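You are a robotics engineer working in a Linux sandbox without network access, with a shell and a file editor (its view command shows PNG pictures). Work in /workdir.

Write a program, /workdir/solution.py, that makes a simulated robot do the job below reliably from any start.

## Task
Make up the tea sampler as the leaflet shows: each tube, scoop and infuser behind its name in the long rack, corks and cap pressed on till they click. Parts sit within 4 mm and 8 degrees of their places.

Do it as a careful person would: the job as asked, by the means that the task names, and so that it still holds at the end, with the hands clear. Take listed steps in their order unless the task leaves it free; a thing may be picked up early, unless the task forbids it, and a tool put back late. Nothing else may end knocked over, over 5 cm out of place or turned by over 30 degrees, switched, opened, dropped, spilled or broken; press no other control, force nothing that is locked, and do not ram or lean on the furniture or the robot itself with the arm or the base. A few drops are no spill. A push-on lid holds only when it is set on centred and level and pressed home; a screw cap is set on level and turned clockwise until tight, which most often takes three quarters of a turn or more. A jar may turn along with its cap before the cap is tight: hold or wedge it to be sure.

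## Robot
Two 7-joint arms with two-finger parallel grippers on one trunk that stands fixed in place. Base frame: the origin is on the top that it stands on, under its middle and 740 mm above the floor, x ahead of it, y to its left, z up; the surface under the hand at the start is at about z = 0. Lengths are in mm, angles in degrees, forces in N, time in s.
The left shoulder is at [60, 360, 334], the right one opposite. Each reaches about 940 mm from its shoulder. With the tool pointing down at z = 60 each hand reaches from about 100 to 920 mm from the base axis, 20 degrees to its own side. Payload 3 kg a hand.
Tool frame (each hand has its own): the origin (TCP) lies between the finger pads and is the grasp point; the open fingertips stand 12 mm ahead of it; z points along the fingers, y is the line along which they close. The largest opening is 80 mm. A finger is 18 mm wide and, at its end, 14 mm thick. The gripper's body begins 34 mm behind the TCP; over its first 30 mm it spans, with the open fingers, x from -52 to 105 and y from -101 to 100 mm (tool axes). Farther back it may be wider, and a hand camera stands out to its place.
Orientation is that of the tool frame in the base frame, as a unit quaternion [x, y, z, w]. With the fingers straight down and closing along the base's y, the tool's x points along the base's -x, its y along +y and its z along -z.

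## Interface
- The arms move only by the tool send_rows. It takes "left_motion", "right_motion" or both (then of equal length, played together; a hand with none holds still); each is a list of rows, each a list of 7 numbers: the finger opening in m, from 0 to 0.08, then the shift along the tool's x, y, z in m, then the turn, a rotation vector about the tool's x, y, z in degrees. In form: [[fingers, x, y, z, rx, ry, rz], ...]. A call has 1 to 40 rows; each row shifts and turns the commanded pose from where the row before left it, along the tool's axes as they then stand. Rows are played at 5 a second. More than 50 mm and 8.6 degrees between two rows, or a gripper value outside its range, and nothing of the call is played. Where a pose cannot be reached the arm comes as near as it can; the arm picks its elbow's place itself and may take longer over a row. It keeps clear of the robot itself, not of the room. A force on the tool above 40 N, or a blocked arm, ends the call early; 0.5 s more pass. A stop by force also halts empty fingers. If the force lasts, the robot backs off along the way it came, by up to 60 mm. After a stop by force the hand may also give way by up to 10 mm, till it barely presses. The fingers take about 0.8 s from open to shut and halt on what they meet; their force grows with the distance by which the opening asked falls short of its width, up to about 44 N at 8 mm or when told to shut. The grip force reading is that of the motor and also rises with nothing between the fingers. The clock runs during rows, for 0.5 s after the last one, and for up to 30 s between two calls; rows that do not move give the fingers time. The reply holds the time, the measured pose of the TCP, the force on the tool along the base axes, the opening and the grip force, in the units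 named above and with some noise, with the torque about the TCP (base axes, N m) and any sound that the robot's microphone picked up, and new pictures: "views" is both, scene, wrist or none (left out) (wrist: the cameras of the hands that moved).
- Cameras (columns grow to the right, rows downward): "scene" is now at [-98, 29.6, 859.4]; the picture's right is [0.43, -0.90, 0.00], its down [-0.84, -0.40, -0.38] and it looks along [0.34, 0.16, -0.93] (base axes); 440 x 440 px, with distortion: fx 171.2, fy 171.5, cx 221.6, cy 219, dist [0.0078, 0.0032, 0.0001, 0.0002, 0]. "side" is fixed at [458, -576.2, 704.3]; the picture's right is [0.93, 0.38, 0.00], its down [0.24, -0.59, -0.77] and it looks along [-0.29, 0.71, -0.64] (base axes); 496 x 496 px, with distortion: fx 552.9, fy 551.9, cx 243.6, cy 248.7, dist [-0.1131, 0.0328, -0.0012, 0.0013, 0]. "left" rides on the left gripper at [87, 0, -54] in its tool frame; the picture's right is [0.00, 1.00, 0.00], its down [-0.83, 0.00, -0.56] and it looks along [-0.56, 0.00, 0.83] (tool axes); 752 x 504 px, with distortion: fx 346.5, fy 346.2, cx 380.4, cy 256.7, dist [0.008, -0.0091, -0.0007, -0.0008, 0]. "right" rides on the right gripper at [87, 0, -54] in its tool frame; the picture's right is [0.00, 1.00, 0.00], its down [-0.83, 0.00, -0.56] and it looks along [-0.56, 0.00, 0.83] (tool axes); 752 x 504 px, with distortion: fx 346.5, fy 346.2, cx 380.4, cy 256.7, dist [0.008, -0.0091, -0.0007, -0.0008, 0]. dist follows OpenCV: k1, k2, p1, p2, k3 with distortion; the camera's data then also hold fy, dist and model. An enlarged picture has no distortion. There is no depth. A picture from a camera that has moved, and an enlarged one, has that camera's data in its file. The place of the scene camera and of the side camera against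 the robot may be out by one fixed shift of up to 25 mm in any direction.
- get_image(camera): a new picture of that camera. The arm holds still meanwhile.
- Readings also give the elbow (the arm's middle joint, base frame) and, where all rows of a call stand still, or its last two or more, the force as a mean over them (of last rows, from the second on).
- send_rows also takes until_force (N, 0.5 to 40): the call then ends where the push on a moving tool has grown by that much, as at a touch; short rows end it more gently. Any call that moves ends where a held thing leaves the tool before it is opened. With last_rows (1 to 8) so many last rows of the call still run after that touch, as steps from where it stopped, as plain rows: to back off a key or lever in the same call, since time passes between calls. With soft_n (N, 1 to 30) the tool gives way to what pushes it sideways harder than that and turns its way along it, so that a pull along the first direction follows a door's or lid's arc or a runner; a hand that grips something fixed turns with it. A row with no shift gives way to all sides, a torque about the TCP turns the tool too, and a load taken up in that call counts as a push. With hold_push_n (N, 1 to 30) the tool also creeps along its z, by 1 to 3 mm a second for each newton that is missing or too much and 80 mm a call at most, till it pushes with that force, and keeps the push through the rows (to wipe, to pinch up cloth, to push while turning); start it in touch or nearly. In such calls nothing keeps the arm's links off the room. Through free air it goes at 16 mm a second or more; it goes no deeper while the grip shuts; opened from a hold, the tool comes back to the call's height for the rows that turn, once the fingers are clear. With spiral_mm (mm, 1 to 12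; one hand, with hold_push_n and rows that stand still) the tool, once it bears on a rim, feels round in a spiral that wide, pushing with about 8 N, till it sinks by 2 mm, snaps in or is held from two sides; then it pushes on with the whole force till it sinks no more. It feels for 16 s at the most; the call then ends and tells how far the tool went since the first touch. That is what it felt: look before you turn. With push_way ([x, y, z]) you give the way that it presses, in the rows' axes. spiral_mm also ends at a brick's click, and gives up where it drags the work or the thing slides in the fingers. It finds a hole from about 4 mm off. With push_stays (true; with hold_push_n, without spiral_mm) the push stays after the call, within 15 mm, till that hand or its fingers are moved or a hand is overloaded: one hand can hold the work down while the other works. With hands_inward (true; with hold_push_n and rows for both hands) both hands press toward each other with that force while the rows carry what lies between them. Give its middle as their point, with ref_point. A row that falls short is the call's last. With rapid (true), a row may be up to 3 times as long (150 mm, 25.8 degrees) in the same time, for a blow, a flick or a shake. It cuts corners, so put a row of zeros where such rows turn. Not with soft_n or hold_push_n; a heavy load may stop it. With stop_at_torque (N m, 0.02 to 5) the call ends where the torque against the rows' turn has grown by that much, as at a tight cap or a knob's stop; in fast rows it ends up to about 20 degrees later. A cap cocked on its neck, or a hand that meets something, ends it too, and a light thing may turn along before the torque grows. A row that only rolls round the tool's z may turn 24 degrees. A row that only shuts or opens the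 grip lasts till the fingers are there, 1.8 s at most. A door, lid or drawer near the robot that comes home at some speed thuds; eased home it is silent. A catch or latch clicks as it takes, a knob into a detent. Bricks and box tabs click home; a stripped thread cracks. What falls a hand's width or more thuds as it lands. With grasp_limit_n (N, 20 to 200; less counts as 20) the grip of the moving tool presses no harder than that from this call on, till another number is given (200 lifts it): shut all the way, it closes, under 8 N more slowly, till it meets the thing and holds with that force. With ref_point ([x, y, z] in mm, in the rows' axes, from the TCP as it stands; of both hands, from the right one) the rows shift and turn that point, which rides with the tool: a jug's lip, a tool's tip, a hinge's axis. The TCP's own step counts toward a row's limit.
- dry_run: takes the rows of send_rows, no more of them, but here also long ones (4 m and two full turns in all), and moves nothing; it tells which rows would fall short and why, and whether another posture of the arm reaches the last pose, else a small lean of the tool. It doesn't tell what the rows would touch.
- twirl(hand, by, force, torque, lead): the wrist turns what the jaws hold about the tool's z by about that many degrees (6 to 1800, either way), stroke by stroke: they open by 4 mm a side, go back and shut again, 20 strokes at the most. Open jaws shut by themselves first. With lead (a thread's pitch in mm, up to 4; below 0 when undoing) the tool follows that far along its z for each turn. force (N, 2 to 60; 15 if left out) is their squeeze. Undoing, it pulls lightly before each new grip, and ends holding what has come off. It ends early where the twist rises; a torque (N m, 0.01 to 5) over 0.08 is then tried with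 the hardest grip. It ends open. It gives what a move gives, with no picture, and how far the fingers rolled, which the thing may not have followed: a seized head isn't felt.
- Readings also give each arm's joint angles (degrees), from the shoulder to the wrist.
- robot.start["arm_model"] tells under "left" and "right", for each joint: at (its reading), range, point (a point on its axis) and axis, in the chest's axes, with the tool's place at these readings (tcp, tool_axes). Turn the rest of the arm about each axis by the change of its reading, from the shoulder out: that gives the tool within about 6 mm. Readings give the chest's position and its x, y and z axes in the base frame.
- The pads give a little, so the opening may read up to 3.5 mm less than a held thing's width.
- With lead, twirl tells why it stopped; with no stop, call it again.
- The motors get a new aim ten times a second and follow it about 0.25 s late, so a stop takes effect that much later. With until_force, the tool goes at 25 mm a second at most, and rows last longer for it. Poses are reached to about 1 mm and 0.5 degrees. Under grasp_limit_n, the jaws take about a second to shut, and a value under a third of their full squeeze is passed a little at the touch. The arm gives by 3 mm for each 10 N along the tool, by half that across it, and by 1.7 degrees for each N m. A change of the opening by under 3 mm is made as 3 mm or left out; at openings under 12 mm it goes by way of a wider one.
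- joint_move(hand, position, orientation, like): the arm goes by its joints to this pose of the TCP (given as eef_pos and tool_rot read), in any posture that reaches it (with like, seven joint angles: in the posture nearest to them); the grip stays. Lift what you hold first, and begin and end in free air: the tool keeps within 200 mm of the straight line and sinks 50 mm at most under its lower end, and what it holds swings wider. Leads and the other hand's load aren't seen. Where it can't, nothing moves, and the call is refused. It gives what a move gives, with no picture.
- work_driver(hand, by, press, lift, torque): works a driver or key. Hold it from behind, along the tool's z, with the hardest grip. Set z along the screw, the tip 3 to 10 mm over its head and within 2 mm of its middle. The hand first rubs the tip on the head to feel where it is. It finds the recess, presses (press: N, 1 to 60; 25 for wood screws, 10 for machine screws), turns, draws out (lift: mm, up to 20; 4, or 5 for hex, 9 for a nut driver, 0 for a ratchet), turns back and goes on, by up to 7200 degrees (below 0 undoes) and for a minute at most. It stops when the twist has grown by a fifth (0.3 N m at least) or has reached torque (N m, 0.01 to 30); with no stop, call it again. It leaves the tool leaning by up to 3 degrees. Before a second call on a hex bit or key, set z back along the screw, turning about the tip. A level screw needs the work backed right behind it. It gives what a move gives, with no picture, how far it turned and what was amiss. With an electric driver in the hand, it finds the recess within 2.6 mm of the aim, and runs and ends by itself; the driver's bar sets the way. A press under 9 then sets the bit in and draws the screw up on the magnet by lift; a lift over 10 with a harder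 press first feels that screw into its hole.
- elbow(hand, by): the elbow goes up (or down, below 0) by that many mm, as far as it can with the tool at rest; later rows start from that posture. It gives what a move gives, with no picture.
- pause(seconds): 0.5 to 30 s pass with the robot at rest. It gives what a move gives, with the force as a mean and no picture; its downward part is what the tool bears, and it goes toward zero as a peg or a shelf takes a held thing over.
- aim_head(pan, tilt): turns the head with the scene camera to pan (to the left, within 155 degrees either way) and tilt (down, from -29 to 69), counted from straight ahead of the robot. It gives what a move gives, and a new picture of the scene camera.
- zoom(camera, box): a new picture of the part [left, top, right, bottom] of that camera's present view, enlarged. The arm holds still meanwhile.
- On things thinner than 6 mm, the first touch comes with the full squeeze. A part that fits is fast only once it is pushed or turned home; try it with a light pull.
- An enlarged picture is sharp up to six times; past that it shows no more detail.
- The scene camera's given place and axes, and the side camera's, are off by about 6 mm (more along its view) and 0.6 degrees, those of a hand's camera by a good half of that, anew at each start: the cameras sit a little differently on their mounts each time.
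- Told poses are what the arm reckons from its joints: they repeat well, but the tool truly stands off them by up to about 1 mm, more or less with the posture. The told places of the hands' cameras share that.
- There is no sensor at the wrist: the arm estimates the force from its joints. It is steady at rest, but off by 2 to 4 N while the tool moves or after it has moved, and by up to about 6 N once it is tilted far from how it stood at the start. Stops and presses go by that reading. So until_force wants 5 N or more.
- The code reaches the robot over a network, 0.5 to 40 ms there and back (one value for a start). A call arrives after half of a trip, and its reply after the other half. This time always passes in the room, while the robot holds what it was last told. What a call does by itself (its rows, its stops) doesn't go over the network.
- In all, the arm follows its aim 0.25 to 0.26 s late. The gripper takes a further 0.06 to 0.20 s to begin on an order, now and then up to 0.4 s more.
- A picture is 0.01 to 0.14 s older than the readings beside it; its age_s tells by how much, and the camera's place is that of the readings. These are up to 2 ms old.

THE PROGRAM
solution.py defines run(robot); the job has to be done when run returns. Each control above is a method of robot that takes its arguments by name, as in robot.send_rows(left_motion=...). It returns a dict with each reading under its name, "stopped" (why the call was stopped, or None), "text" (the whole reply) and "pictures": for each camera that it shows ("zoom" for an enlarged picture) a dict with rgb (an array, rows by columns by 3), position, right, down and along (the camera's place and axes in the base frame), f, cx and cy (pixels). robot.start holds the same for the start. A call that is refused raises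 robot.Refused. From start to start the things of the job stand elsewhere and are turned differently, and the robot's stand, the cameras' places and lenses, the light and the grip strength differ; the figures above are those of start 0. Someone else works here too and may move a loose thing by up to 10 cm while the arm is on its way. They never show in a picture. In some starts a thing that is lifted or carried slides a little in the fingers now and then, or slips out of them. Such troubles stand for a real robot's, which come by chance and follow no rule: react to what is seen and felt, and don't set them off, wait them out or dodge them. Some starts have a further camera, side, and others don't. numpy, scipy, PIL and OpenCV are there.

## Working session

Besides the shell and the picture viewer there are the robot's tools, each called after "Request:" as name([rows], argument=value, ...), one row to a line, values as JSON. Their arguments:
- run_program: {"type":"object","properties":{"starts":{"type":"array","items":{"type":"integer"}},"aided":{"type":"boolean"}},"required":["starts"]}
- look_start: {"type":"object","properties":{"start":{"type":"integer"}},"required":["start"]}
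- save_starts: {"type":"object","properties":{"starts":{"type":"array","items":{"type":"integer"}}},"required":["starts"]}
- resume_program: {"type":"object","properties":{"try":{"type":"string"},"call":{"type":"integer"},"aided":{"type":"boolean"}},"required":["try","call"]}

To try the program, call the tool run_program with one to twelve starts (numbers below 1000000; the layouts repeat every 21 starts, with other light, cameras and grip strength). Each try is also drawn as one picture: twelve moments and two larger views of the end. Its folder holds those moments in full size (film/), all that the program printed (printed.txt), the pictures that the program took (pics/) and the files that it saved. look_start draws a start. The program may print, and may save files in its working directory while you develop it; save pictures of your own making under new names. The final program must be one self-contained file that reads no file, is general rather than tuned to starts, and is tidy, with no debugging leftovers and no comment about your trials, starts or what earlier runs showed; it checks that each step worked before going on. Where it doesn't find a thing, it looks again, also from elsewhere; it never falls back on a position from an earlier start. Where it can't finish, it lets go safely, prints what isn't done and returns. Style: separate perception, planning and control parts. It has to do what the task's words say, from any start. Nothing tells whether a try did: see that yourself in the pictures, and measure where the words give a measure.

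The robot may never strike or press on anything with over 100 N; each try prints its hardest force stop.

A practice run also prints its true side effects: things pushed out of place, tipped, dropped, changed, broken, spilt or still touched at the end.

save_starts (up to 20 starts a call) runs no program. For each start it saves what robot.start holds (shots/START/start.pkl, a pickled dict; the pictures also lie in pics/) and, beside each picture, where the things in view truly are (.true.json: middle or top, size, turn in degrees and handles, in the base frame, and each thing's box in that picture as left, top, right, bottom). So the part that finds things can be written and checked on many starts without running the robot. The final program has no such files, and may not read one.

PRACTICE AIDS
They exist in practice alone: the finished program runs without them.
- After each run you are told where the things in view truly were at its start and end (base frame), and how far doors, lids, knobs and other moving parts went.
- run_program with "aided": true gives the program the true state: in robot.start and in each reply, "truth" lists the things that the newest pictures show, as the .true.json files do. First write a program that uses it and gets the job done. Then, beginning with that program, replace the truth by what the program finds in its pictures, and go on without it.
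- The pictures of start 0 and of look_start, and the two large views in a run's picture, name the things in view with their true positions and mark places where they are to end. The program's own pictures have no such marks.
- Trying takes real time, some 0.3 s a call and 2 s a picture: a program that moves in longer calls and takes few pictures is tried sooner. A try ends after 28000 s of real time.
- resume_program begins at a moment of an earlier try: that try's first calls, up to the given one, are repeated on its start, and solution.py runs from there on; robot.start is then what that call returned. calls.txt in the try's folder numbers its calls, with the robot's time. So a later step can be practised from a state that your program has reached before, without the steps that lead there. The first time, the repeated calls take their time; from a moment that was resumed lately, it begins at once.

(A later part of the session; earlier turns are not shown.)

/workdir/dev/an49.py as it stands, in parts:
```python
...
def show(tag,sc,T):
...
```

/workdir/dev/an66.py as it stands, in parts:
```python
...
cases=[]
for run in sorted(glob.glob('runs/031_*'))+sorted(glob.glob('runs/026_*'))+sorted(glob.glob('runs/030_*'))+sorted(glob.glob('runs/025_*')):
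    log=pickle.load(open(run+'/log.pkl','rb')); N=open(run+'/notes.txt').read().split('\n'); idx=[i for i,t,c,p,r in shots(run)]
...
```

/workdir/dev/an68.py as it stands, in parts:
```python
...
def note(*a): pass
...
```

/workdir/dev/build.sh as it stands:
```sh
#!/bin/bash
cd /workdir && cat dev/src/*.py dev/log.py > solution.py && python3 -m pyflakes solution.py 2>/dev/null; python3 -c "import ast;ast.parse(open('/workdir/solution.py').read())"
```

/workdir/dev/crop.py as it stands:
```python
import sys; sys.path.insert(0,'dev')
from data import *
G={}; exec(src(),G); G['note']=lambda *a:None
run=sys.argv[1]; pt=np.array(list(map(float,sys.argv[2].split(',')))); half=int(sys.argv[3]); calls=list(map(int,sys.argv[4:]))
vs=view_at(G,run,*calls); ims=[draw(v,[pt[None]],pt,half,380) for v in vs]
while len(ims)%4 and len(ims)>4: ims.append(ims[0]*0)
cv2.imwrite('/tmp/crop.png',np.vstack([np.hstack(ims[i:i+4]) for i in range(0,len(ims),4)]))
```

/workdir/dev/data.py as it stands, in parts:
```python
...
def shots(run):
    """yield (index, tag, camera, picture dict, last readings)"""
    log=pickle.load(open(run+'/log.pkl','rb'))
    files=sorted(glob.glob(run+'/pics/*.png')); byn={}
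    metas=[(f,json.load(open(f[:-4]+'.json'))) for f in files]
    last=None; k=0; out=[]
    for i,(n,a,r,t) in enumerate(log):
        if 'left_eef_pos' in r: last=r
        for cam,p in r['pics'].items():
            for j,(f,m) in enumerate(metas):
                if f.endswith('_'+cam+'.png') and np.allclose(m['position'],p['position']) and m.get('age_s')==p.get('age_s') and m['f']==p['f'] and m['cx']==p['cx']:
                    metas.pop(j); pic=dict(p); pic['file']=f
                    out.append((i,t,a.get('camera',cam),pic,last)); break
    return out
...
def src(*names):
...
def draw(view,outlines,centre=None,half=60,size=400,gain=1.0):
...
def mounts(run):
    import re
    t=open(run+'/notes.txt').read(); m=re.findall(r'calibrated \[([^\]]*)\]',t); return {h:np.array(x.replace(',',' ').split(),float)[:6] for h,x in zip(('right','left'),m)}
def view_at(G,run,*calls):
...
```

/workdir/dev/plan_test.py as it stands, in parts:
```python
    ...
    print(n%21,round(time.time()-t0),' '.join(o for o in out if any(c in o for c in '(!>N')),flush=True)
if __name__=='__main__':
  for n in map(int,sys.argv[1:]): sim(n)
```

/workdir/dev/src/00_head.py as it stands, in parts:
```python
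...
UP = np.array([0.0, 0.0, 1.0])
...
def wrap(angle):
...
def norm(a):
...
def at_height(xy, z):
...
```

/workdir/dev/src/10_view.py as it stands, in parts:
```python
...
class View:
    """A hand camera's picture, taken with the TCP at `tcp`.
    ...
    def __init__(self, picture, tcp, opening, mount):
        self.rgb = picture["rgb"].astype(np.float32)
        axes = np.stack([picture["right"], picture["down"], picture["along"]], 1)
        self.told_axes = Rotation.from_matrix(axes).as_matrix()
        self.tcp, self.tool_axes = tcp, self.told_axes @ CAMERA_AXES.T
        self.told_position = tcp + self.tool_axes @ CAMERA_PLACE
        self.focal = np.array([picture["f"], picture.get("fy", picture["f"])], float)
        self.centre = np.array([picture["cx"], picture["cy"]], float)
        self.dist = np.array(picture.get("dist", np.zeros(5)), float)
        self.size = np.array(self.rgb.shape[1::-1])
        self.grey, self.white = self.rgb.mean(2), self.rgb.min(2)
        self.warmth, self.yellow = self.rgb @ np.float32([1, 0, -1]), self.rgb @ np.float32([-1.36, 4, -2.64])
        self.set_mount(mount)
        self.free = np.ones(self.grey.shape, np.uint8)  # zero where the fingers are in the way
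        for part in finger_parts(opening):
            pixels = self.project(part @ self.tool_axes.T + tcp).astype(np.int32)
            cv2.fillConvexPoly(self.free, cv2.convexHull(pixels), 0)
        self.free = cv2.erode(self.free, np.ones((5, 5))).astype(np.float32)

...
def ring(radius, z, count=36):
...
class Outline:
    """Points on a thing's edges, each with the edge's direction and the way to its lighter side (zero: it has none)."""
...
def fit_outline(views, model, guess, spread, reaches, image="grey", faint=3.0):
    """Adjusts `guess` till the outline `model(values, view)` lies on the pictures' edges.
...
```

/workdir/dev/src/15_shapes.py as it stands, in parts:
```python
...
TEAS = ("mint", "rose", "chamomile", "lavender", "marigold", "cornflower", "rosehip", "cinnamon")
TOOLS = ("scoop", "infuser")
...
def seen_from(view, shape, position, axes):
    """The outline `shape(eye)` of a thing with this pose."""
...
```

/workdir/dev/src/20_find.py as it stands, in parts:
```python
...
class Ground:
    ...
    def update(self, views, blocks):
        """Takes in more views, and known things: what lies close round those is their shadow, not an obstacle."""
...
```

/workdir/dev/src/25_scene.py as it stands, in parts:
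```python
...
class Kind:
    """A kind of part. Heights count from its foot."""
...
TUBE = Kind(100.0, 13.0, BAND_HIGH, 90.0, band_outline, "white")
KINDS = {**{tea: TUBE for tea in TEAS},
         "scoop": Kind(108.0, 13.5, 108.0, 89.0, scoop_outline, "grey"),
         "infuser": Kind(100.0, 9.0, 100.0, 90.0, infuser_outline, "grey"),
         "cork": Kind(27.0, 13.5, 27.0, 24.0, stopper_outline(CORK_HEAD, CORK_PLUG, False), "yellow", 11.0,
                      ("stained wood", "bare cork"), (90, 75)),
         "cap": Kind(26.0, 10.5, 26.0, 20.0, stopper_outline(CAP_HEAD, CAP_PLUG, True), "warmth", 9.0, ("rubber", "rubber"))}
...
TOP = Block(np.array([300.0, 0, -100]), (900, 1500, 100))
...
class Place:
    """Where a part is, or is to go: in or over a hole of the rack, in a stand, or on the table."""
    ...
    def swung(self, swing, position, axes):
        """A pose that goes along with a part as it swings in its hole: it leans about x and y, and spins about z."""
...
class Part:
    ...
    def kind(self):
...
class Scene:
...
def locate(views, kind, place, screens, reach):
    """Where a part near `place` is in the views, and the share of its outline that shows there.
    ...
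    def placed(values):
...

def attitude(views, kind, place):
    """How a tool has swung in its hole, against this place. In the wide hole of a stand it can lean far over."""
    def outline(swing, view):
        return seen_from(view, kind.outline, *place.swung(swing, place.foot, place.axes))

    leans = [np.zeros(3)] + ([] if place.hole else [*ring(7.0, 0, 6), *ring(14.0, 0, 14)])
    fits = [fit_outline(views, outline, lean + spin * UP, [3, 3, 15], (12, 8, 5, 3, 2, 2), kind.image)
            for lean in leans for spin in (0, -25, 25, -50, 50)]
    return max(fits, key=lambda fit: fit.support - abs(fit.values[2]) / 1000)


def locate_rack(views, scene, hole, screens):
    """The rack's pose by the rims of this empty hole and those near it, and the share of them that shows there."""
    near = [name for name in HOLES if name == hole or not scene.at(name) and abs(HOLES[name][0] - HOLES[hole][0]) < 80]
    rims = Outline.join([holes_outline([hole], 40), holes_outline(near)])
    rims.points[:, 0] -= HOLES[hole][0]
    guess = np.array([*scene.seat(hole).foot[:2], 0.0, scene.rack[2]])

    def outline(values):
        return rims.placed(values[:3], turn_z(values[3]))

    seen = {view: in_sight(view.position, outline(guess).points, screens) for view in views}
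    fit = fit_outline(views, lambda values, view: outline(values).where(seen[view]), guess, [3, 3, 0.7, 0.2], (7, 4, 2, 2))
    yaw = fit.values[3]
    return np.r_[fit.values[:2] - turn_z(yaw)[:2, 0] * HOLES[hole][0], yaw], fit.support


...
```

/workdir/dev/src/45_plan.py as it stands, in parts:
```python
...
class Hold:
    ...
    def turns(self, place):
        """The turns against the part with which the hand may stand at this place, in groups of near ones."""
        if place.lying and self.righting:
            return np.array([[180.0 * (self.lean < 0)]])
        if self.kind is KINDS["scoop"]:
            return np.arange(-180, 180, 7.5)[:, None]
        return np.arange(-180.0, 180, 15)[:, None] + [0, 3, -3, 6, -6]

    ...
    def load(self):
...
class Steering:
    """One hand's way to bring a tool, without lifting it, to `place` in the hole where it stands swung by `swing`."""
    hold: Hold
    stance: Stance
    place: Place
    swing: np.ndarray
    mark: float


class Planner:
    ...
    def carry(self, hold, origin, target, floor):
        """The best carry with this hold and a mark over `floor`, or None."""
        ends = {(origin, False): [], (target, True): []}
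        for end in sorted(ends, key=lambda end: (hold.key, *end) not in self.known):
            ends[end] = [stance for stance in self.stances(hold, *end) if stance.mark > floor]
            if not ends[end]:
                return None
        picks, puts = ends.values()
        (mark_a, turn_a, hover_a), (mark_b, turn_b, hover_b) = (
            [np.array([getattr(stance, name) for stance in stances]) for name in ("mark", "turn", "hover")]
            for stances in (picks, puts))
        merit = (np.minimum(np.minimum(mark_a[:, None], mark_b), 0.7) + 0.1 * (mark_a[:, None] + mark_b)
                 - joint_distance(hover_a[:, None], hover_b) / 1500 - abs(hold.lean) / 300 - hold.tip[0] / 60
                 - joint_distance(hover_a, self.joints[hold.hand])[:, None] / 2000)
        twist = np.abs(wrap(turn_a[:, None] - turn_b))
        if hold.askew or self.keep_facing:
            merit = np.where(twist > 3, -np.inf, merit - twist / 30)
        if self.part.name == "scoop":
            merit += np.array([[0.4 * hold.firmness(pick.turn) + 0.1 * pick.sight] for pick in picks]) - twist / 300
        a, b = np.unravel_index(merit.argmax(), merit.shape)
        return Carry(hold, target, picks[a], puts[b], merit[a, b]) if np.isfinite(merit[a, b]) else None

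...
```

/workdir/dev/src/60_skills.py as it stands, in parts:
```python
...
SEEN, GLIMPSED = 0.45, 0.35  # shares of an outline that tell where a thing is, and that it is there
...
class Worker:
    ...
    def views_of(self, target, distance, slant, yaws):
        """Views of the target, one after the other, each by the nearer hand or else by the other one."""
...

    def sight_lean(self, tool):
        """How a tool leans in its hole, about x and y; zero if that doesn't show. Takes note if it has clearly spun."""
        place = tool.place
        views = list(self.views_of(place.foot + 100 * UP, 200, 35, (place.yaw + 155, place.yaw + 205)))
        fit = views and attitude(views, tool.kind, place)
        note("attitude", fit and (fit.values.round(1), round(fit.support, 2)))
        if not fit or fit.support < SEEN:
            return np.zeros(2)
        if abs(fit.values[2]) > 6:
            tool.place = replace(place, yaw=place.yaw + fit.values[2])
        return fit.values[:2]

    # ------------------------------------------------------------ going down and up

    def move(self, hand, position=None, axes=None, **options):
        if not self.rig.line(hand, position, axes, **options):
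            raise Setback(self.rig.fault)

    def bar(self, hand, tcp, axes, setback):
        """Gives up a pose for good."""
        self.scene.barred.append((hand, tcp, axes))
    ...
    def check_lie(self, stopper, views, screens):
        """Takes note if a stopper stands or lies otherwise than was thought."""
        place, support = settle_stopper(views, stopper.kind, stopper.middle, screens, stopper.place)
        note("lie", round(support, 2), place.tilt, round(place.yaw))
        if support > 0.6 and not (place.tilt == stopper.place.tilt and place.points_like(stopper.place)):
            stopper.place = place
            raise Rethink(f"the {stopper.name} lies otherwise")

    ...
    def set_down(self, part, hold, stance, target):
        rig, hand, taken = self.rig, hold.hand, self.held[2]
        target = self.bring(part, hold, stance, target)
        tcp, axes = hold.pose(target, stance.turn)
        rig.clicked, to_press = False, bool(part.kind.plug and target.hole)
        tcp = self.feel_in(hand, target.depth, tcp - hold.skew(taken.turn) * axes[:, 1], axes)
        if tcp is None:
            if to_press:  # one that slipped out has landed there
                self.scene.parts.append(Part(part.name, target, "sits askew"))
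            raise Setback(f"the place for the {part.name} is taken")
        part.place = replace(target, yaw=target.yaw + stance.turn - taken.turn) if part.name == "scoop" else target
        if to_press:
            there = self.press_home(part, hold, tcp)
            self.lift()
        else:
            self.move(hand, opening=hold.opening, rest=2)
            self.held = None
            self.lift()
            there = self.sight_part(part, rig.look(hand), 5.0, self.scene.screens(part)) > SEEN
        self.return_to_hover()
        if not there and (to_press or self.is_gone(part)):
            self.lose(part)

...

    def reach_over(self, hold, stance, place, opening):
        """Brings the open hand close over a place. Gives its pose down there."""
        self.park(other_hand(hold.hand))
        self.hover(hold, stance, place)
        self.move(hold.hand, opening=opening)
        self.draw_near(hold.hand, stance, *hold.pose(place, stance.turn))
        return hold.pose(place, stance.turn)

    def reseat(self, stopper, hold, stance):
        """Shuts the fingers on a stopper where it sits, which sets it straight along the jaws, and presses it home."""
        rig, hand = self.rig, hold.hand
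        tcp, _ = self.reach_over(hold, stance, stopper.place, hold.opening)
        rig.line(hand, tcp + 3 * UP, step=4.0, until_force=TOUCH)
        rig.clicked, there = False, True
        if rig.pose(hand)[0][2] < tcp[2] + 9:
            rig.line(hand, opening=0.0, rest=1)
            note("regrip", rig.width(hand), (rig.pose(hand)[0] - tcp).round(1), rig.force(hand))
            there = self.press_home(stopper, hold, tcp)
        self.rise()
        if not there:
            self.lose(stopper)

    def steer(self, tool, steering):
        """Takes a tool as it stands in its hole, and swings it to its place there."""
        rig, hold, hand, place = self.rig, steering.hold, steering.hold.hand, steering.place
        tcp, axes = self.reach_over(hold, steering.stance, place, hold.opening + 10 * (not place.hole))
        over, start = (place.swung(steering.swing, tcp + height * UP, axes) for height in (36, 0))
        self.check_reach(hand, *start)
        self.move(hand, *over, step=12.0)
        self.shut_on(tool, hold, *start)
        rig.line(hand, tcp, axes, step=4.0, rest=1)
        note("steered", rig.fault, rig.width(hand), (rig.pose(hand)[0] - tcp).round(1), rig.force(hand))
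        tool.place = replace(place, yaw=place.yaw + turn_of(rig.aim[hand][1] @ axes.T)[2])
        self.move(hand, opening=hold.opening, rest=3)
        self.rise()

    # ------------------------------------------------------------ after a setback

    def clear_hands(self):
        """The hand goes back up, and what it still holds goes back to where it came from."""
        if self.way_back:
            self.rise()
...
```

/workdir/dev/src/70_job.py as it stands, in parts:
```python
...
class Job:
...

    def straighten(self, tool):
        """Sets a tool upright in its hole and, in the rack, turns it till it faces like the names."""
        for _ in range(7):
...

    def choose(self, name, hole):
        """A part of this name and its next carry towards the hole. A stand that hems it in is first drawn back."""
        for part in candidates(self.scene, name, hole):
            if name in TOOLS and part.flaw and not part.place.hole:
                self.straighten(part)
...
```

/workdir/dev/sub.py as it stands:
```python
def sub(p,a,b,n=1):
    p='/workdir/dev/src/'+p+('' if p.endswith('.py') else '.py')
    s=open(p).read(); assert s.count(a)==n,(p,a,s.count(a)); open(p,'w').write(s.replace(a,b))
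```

```bash
cd /workdir; cat > dev/an71.py <<'E'
import sys,re,time; sys.path.insert(0,'dev')
from data import *
G={}; exec(src(),G); G['note']=lambda *a:None; globals().update(G); np.set_printoptions(precision=1,suppress=True)
cases=[c for c in pickle.load(open('dev/att.pkl','rb')) if c[2]=='scoop' and c[3]['centre'][2]>62 and c[3]['tilt']<30]
ims=[]
for run,calls,name,T,t0 in cases:
    if (run[5:],calls[1]) not in [('031_start9',482),('026_start111',812),('025_start108',593),('025_start120',545),('031_start12',457),('025_start71',605)]: continue
    pl=Place(at_height(T['centre'],12),T['yaw']-90,'scoop',30); vs=view_at(G,run,*calls); f=attitude(vs,KINDS[name],pl)
    for v in vs: ims.append(draw(v,[seen_from(v,scoop_outline,*pl.swung(f.values*[1,1,0],pl.foot,pl.axes))],pl.foot+98*UP,42,360,1.2))
cv2.imwrite('/tmp/crop.png',np.vstack([np.hstack(ims[i:i+4]) for i in range(0,12,4)]))
E
OMP_NUM_THREADS=1 python dev/an71.py;  cp /tmp/crop.png /tmp/c1.png; python dev/crop.py runs/031_start8 256,-312,60 110 42 61 76 79
```

```text
(no output)
```

View /tmp/c1.png

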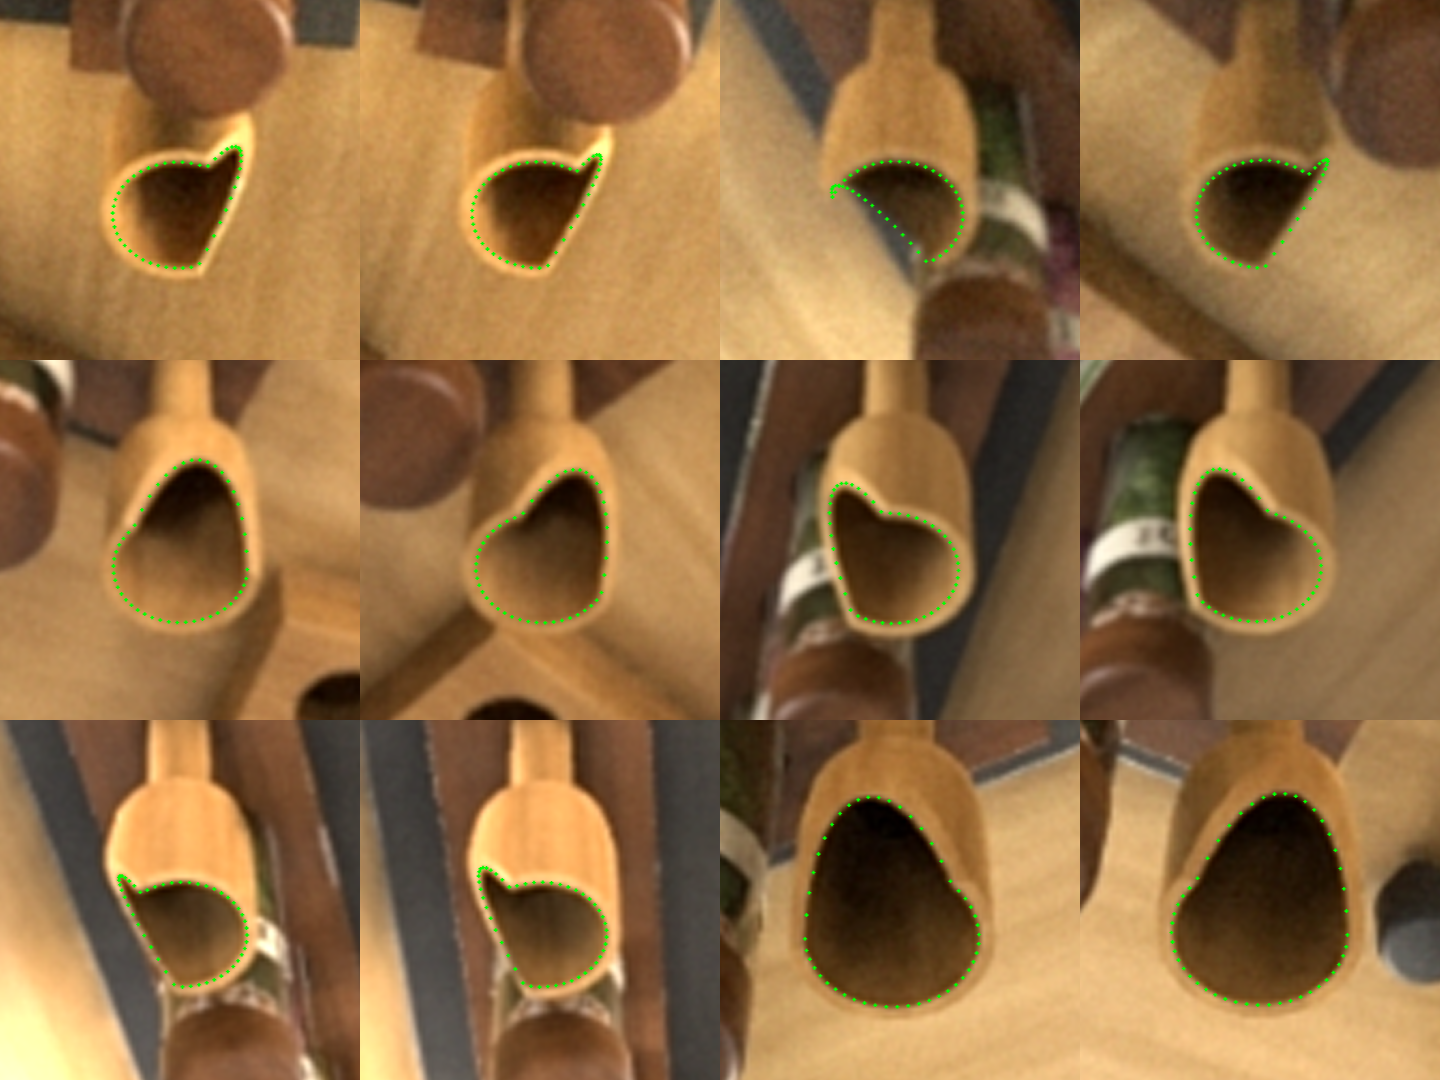

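View /tmp/crop.png

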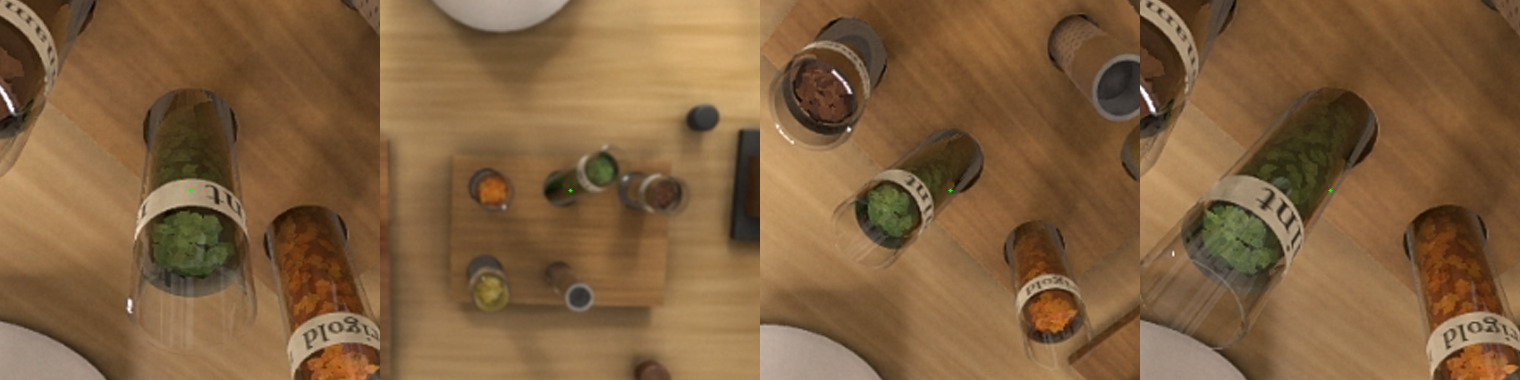

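```bash
cd /workdir; cat > dev/an72.py <<'E'
import sys,re,time; sys.path.insert(0,'dev')
from data import *
G={}; exec(src(),G); G['note']=lambda *a:None; globals().update(G); np.set_printoptions(precision=1,suppress=True,linewidth=200)
cases=[c for c in pickle.load(open('dev/att.pkl','rb')) if c[2]=='scoop' and c[3]['centre'][2]>62 and c[3]['tilt']<30]
if not os.path.exists('/tmp/attv.pkl'):
    D=[]
    for run,calls,name,T,t0 in cases:
        vs=view_at(G,run,*calls); D.append((run,calls,T,[{k:v for k,v in w.__dict__.items() if k not in('rgb','white','warmth','yellow','r')} for w in vs]))
    pickle.dump(D,open('/tmp/attv.pkl','wb'))
D=[]
for run,calls,T,ws in pickle.load(open('/tmp/attv.pkl','rb')):
    vs=[View.__new__(View) for w in ws]
    for v,w in zip(vs,ws): v.__dict__.update(w); v.lg=(60*np.log(v.grey+15)).astype(np.float32); v.sq=(v.grey**2/200).astype(np.float32)
    D.append((run,calls,Place(at_height(T['centre'],12),T['yaw']-90,'scoop',30),vs))
def shape(eye,r,a,b,n=48,w=None):
    out=ring(1.0,0,n); p=r*out; p[:,2]=np.minimum(a-b*p[:,0],108.0)
    al=np.roll(p,-1,0)-np.roll(p,1,0); return Outline(p,al/norm(al)[:,None],out)
def test(label,sr=1e-3,sz=1e-3,sv=1e-3,image='grey',r=11.35,a=118.3,b=2.5,n=48,reaches=(8,5,3,2,2),faint=3.0,show=False):
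    E=[];V=[]
    for run,calls,pl,vs in D:
        def outline(x,view):
            k=vs.index(view); f,ax=pl.swung(x[:3],pl.foot,pl.axes)
            return shape(None,r+x[3],a,b,n).placed(f+x[4]*UP+x[5+3*k:8+3*k],ax)
        fits=[fit_outline(vs,outline,[0,0,s,0,0]+[0]*6,[3,3,15,sr,sz]+[sv]*6,reaches,image,faint) for s in (-6,6)]
        E+=[f.values[2] for f in fits]; V+=[f.values[3:5] for f in fits]
    E=np.array(E); print(label,'rms %.2f max %.1f mean %.2f'%(np.sqrt((E**2).mean()),abs(E).max(),E.mean()),np.sort(abs(E))[-8:],np.mean(V,0).round(2),flush=True)
if __name__=='__main__':
    test('base'); test('r',sr=.5); test('rz',sr=.5,sz=.7); test('rzv',sr=.5,sz=.7,sv=.4); test('log',image='lg'); test('sq',image='sq'); test('sq rzv',sr=.5,sz=.7,sv=.4,image='sq')
    test('n96',n=96,sr=.5,sz=.7,sv=.4); test('tight',n=96,sr=.5,sz=.7,sv=.4,reaches=(8,5,3,2,1.5,1.2)); test('faint8',n=96,sr=.5,sz=.7,sv=.4,faint=8)
E
OMP_NUM_THREADS=1 python dev/an72.py
```

```text
base rms 2.77 max 9.2 mean -0.80 [4.5 5.1 5.8 5.9 7.  7.5 8.2 9.2] [-0. -0.]
r rms 1.34 max 4.8 mean -0.27 [2.4 2.4 2.5 2.6 2.7 2.9 3.2 4.8] [-0.2 -0. ]
rz rms 1.23 max 4.4 mean -0.21 [2.2 2.2 2.4 2.5 2.5 2.7 2.7 4.4] [-0.2 -0.1]
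rzv rms 1.23 max 4.3 mean -0.17 [2.3 2.4 2.4 2.4 2.5 2.5 3.3 4.3] [-0.2 -0.1]
log rms 4.65 max 10.4 mean -1.76 [ 8.4  8.8  8.9  9.5  9.6  9.8 10.3 10.4] [-0. -0.]
sq rms 1.42 max 4.6 mean -0.10 [2.7 2.8 2.8 2.9 3.  3.1 3.9 4.6] [-0. -0.]
sq rzv rms 0.92 max 2.7 mean 0.15 [1.8 1.8 1.8 1.9 2.  2.1 2.4 2.7] [-0.1 -0.1]
n96 rms 1.15 max 3.1 mean -0.20 [2.1 2.1 2.3 2.4 2.5 2.5 2.8 3.1] [-0.2 -0.1]
tight rms 1.20 max 4.0 mean -0.22 [2.1 2.2 2.3 2.3 2.3 2.5 3.7 4. ] [-0.2 -0.1]
faint8 rms 1.14 max 3.2 mean -0.21 [2.  2.  2.1 2.3 2.3 2.4 2.8 3.2] [-0.2 -0.1]
```

```bash
cd /workdir; cat > /tmp/t.py <<'E'
exec(open('dev/an72.py').read().split("if __name__")[0])
test('r96',n=96,sr=.5); test('rz96',n=96,sr=.5,sz=.7); test('sq r48',sr=.5,image='sq'); test('sq r96',sr=.5,image='sq',n=96); test('sq rz96',sr=.5,sz=.7,image='sq',n=96); test('sq rz48',sr=.5,sz=.7,image='sq')
E
OMP_NUM_THREADS=1 python /tmp/t.py
```

```text
r96 rms 1.20 max 3.1 mean -0.22 [2.3 2.3 2.3 2.3 2.3 2.7 2.8 3.1] [-0.2 -0. ]
rz96 rms 1.18 max 3.3 mean -0.25 [2.2 2.3 2.3 2.3 2.3 2.4 2.8 3.3] [-0.2 -0.2]
sq r48 rms 0.97 max 2.6 mean 0.11 [1.8 1.9 1.9 2.  2.  2.2 2.4 2.6] [-0.1 -0. ]
sq r96 rms 0.96 max 2.4 mean 0.09 [1.8 1.8 2.  2.  2.  2.1 2.2 2.4] [-0.1 -0. ]
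sq rz96 rms 0.94 max 2.4 mean 0.08 [1.8 1.8 1.9 2.  2.  2.1 2.1 2.4] [-0.1 -0.2]
sq rz48 rms 0.95 max 2.6 mean 0.09 [1.8 1.8 1.9 1.9 2.  2.2 2.4 2.6] [-0.1 -0.1]
```

```bash
cd /workdir; cat > /tmp/e4.py <<'E'
import sys; sys.path.insert(0,'dev')
from sub import sub
s=open('dev/src/25_scene.py').read(); a=s.index('def attitude('); b=s.index('def locate_rack(')
s=s[:a]+'''def attitude(views, kind, place):
    """How a part has swung in its hole against this place, and the share of its outline that shows so.

    In the wide hole of a stand it can lean far over. A fourth value takes up how far shading shifts the edges.
    """
    def outline(values, view):
        edge = seen_from(view, kind.outline, *place.swung(values[:3], place.foot, place.axes))
        return replace(edge, points=edge.points + values[3] * edge.lighter)

    leans = [np.zeros(3)] + ([] if place.hole else [*ring(7.0, 0, 6), *ring(13.0, 0, 12), *ring(18.0, 0, 16)])
    spins = (0, -25, 25, -50, 50) if kind is SCOOP else (0,)
    fits = [fit_outline(views, outline, [*lean[:2], spin, 0], [3, 3, 15, 0.5], (12, 8, 5, 3, 2, 2), kind.image)
            for lean in leans for spin in spins]
    best = max(fits, key=lambda fit: fit.support - norm(fit.values[:3]) / 1000)
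    return best.values[:3], best.support


'''+s[b:]; open('dev/src/25_scene.py','w').write(s)
sub('25_scene','''KINDS = {**{tea: TUBE for tea in TEAS},
         "scoop": Kind(108.0, 13.5, 108.0, 89.0, scoop_outline, "grey"),
''','''SCOOP = Kind(108.0, 13.5, 108.0, 89.0, scoop_outline, "light")
KINDS = {**{tea: TUBE for tea in TEAS}, "scoop": SCOOP,
''')
sub('45_plan','KINDS["scoop"]','SCOOP',3)
sub('45_plan','self.part.name == "scoop"','self.part.kind is SCOOP',2)
sub('60_skills','part.name == "scoop"','part.kind is SCOOP')
sub('10_view','''        self.grey, self.white = self.rgb.mean(2), self.rgb.min(2)
''','''        self.grey, self.white, self.light = self.rgb.mean(2), self.rgb.min(2), self.rgb.mean(2) ** 2 / 200
''')
s=open('dev/src/60_skills.py').read(); a=s.index('    def sight_lean('); b=s.index('    # ------------------------------------------------------------ going down and up')
s=s[:a]+'''    def sight_lean(self, part):
        """How a part leans in its hole, about x and y; zero if that doesn't show. Takes note if the scoop has spun."""
        place = part.place
        views = list(self.views_of(place.foot + part.kind.opaque * UP, 200, 35, (place.yaw + 155, place.yaw + 205)))
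        swing, support = attitude(views, part.kind, place) if views else (None, 0.0)
        note("attitude", views and swing.round(1), round(support, 2))
        if support < SEEN:
            return np.zeros(2)
        if part.kind is SCOOP and abs(swing[2]) > 3.5:
            part.place = replace(place, yaw=place.yaw + swing[2])
        return swing[:2]

'''+s[b:]; open('dev/src/60_skills.py','w').write(s)
sub('60_skills','''    def reach_over(self, hold, stance, place, opening):''','''    def reach_over(self, hold, stance, place):''')
sub('60_skills','''        self.move(hold.hand, opening=opening)
''','''        self.move(hold.hand, opening=hold.opening)
''')
sub('60_skills','stopper.place, hold.opening)','stopper.place)')
s=open('dev/src/60_skills.py').read(); a=s.index('    def steer('); b=s.index('    # ------------------------------------------------------------ after a setback')
s=s[:a]+s[a:b].replace(', hold.opening + 10 * (not place.hole))',')').replace('tool','part')+s[b:]; open('dev/src/60_skills.py','w').write(s)
sub('45_plan',"way to bring a tool, without","way to bring a part, without")
s=open('dev/src/70_job.py').read(); a=s.index('    def straighten('); b=s.index('    def choose(')
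s=s[:a]+s[a:b].replace('Sets a tool upright in its hole and, in the rack, turns it till it faces like the names.','Sets a part upright in its stand, or turns the scoop in the rack till it faces the side with the names.').replace('tool','part')+s[b:]; open('dev/src/70_job.py','w').write(s)
sub('70_job','if name in TOOLS and part.flaw and not part.place.hole:','if part.flaw and not part.kind.plug and not part.place.hole:')
E
python /tmp/e4.py; sh dev/build.sh; cat > dev/an73.py <<'E'
import sys,re,time; sys.path.insert(0,'dev')
from data import *
G={}; exec(src(),G); G['note']=lambda *a:None; globals().update(G); np.set_printoptions(precision=1,suppress=True)
if sys.argv[1]=='t':
    pl=Place(np.array([256.,-312,6]),0,depth=19)
    for calls in ((76,79),(76,),(79,),(61,76),(39,42)):
        sw,su=attitude(view_at(G,'runs/031_start8',*calls),TUBE,pl); f,ax=pl.swung(sw,pl.foot,pl.axes); print(calls,sw,round(su,2),f+50*ax[:,2])
    # scoop supports, grey against light
    out=[]
    for run in sorted(glob.glob('runs/031_*'))+sorted(glob.glob('runs/025_*')):
        log=pickle.load(open(run+'/log.pkl','rb'))
        L=[int(l.split()[0]) for l in open(run+'/notes.txt') if re.match(r'\d+ see scoop',l)]
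        for v in view_at(G,run,*L) if L else []:
            T=[t for t in log[v.index][2].get('truth',[]) if 'scoop' in t['name']]
            if not T or T[0]['tilt']>1: continue
            T=T[0]; pl=Place(at_height(T['centre'],T['centre'][2]-54),T['yaw']-90)
            r=[locate([v],replace(SCOOP,image=im),pl,[TOP],4.0) for im in ('grey','light')]
            out.append([x for p,s in r for x in (s,norm((p.foot-pl.foot)[:2]))])
    out=np.array(out); out=out[out[:,0]>0]; print(len(out)); np.set_printoptions(precision=2); print(np.percentile(out,[0,5,50,95,100],axis=0))
else:
  E=[]
  for run,calls,name,T,t0 in pickle.load(open('dev/att.pkl','rb')):
    if T['tilt']>30 or run[5:8] not in('031','030') or name!='scoop': continue
    rack=T['centre'][2]>62
    if rack or T['tilt']<4: continue
    pl=Place(at_height(t0[0]['centre'],6),t0[0]['yaw']-90,depth=19)
    sw,su=attitude(view_at(G,run,*calls),KINDS[name],pl); foot,ax=pl.swung(sw,pl.foot,pl.axes); mid=foot+54*ax[:,2]
    e=norm((mid-T['centre'])[:2]); dy=wrap(pl.yaw+sw[2]-T['yaw']+90); E.append((e,abs(dy),su))
    if e>2 or abs(dy)>4 or su<.6: print(run[5:],calls[1],sw,round(su,2),round(e,1),round(dy))
  print(len(E),np.percentile(E,[5,50,95],axis=0))
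E
export OMP_NUM_THREADS=1; python dev/an73.py t > /tmp/a0 2>&1 & python dev/an73.py s > /tmp/a1 2>&1; wait; cat /tmp/a0 /tmp/a1
```

```text
(76, 79) [-12.8 -13.9  -0. ] 0.81 [ 246.8 -303.5   53.9]
(76,) [-12.9 -13.6   0. ] 0.85 [ 247.  -303.5   54. ]
(79,) [-12.7 -14.   -0. ] 0.8 [ 246.8 -303.6   53.9]
(61, 76) [-13.  -13.5  -0. ] 0.79 [ 247.  -303.4   53.9]
(39, 42) [0.1 0.2 0. ] 0.86 [ 256.1 -312.1   56. ]
117
[[0.42 0.02 0.44 0.07]
 [0.6  0.22 0.58 0.25]
 [0.92 0.63 0.92 0.67]
 [1.   1.48 1.   1.63]
 [1.   2.17 1.   2.3 ]]
030_start100 478 [-1.7 -2.4  6.4] 0.89 7.3 6
030_start154 146 [  9.8 -13.   -1.5] 0.64 2.8 -2
030_start154 185 [  9.8 -13.1  -0.4] 0.66 2.9 0
030_start154 227 [  9.8 -13.1  -0.7] 0.64 2.8 0
030_start154 266 [  9.6 -13.1  -0.6] 0.64 3.0 0
030_start162 516 [ -0.9  -0.6 -12.3] 0.58 7.6 -6
51 [[0.2 0.  0.6]
 [0.6 1.  0.9]
 [2.9 3.1 1. ]]
```

```bash
cd /workdir; ls; wc -l dev/src/*; sh dev/build.sh; python -c "import ast;ast.parse(open('solution.py').read())"
```

```text
dev
pics
runs
shots
solution.py
start0
v
   119 dev/src/00_head.py
   185 dev/src/10_view.py
   156 dev/src/15_shapes.py
   217 dev/src/20_find.py
   290 dev/src/25_scene.py
   140 dev/src/30_arm.py
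   134 dev/src/35_route.py
    17 dev/src/40_reach.py
   389 dev/src/45_plan.py
    89 dev/src/50_rig.py
   408 dev/src/60_skills.py
   177 dev/src/70_job.py
  2321 total
```

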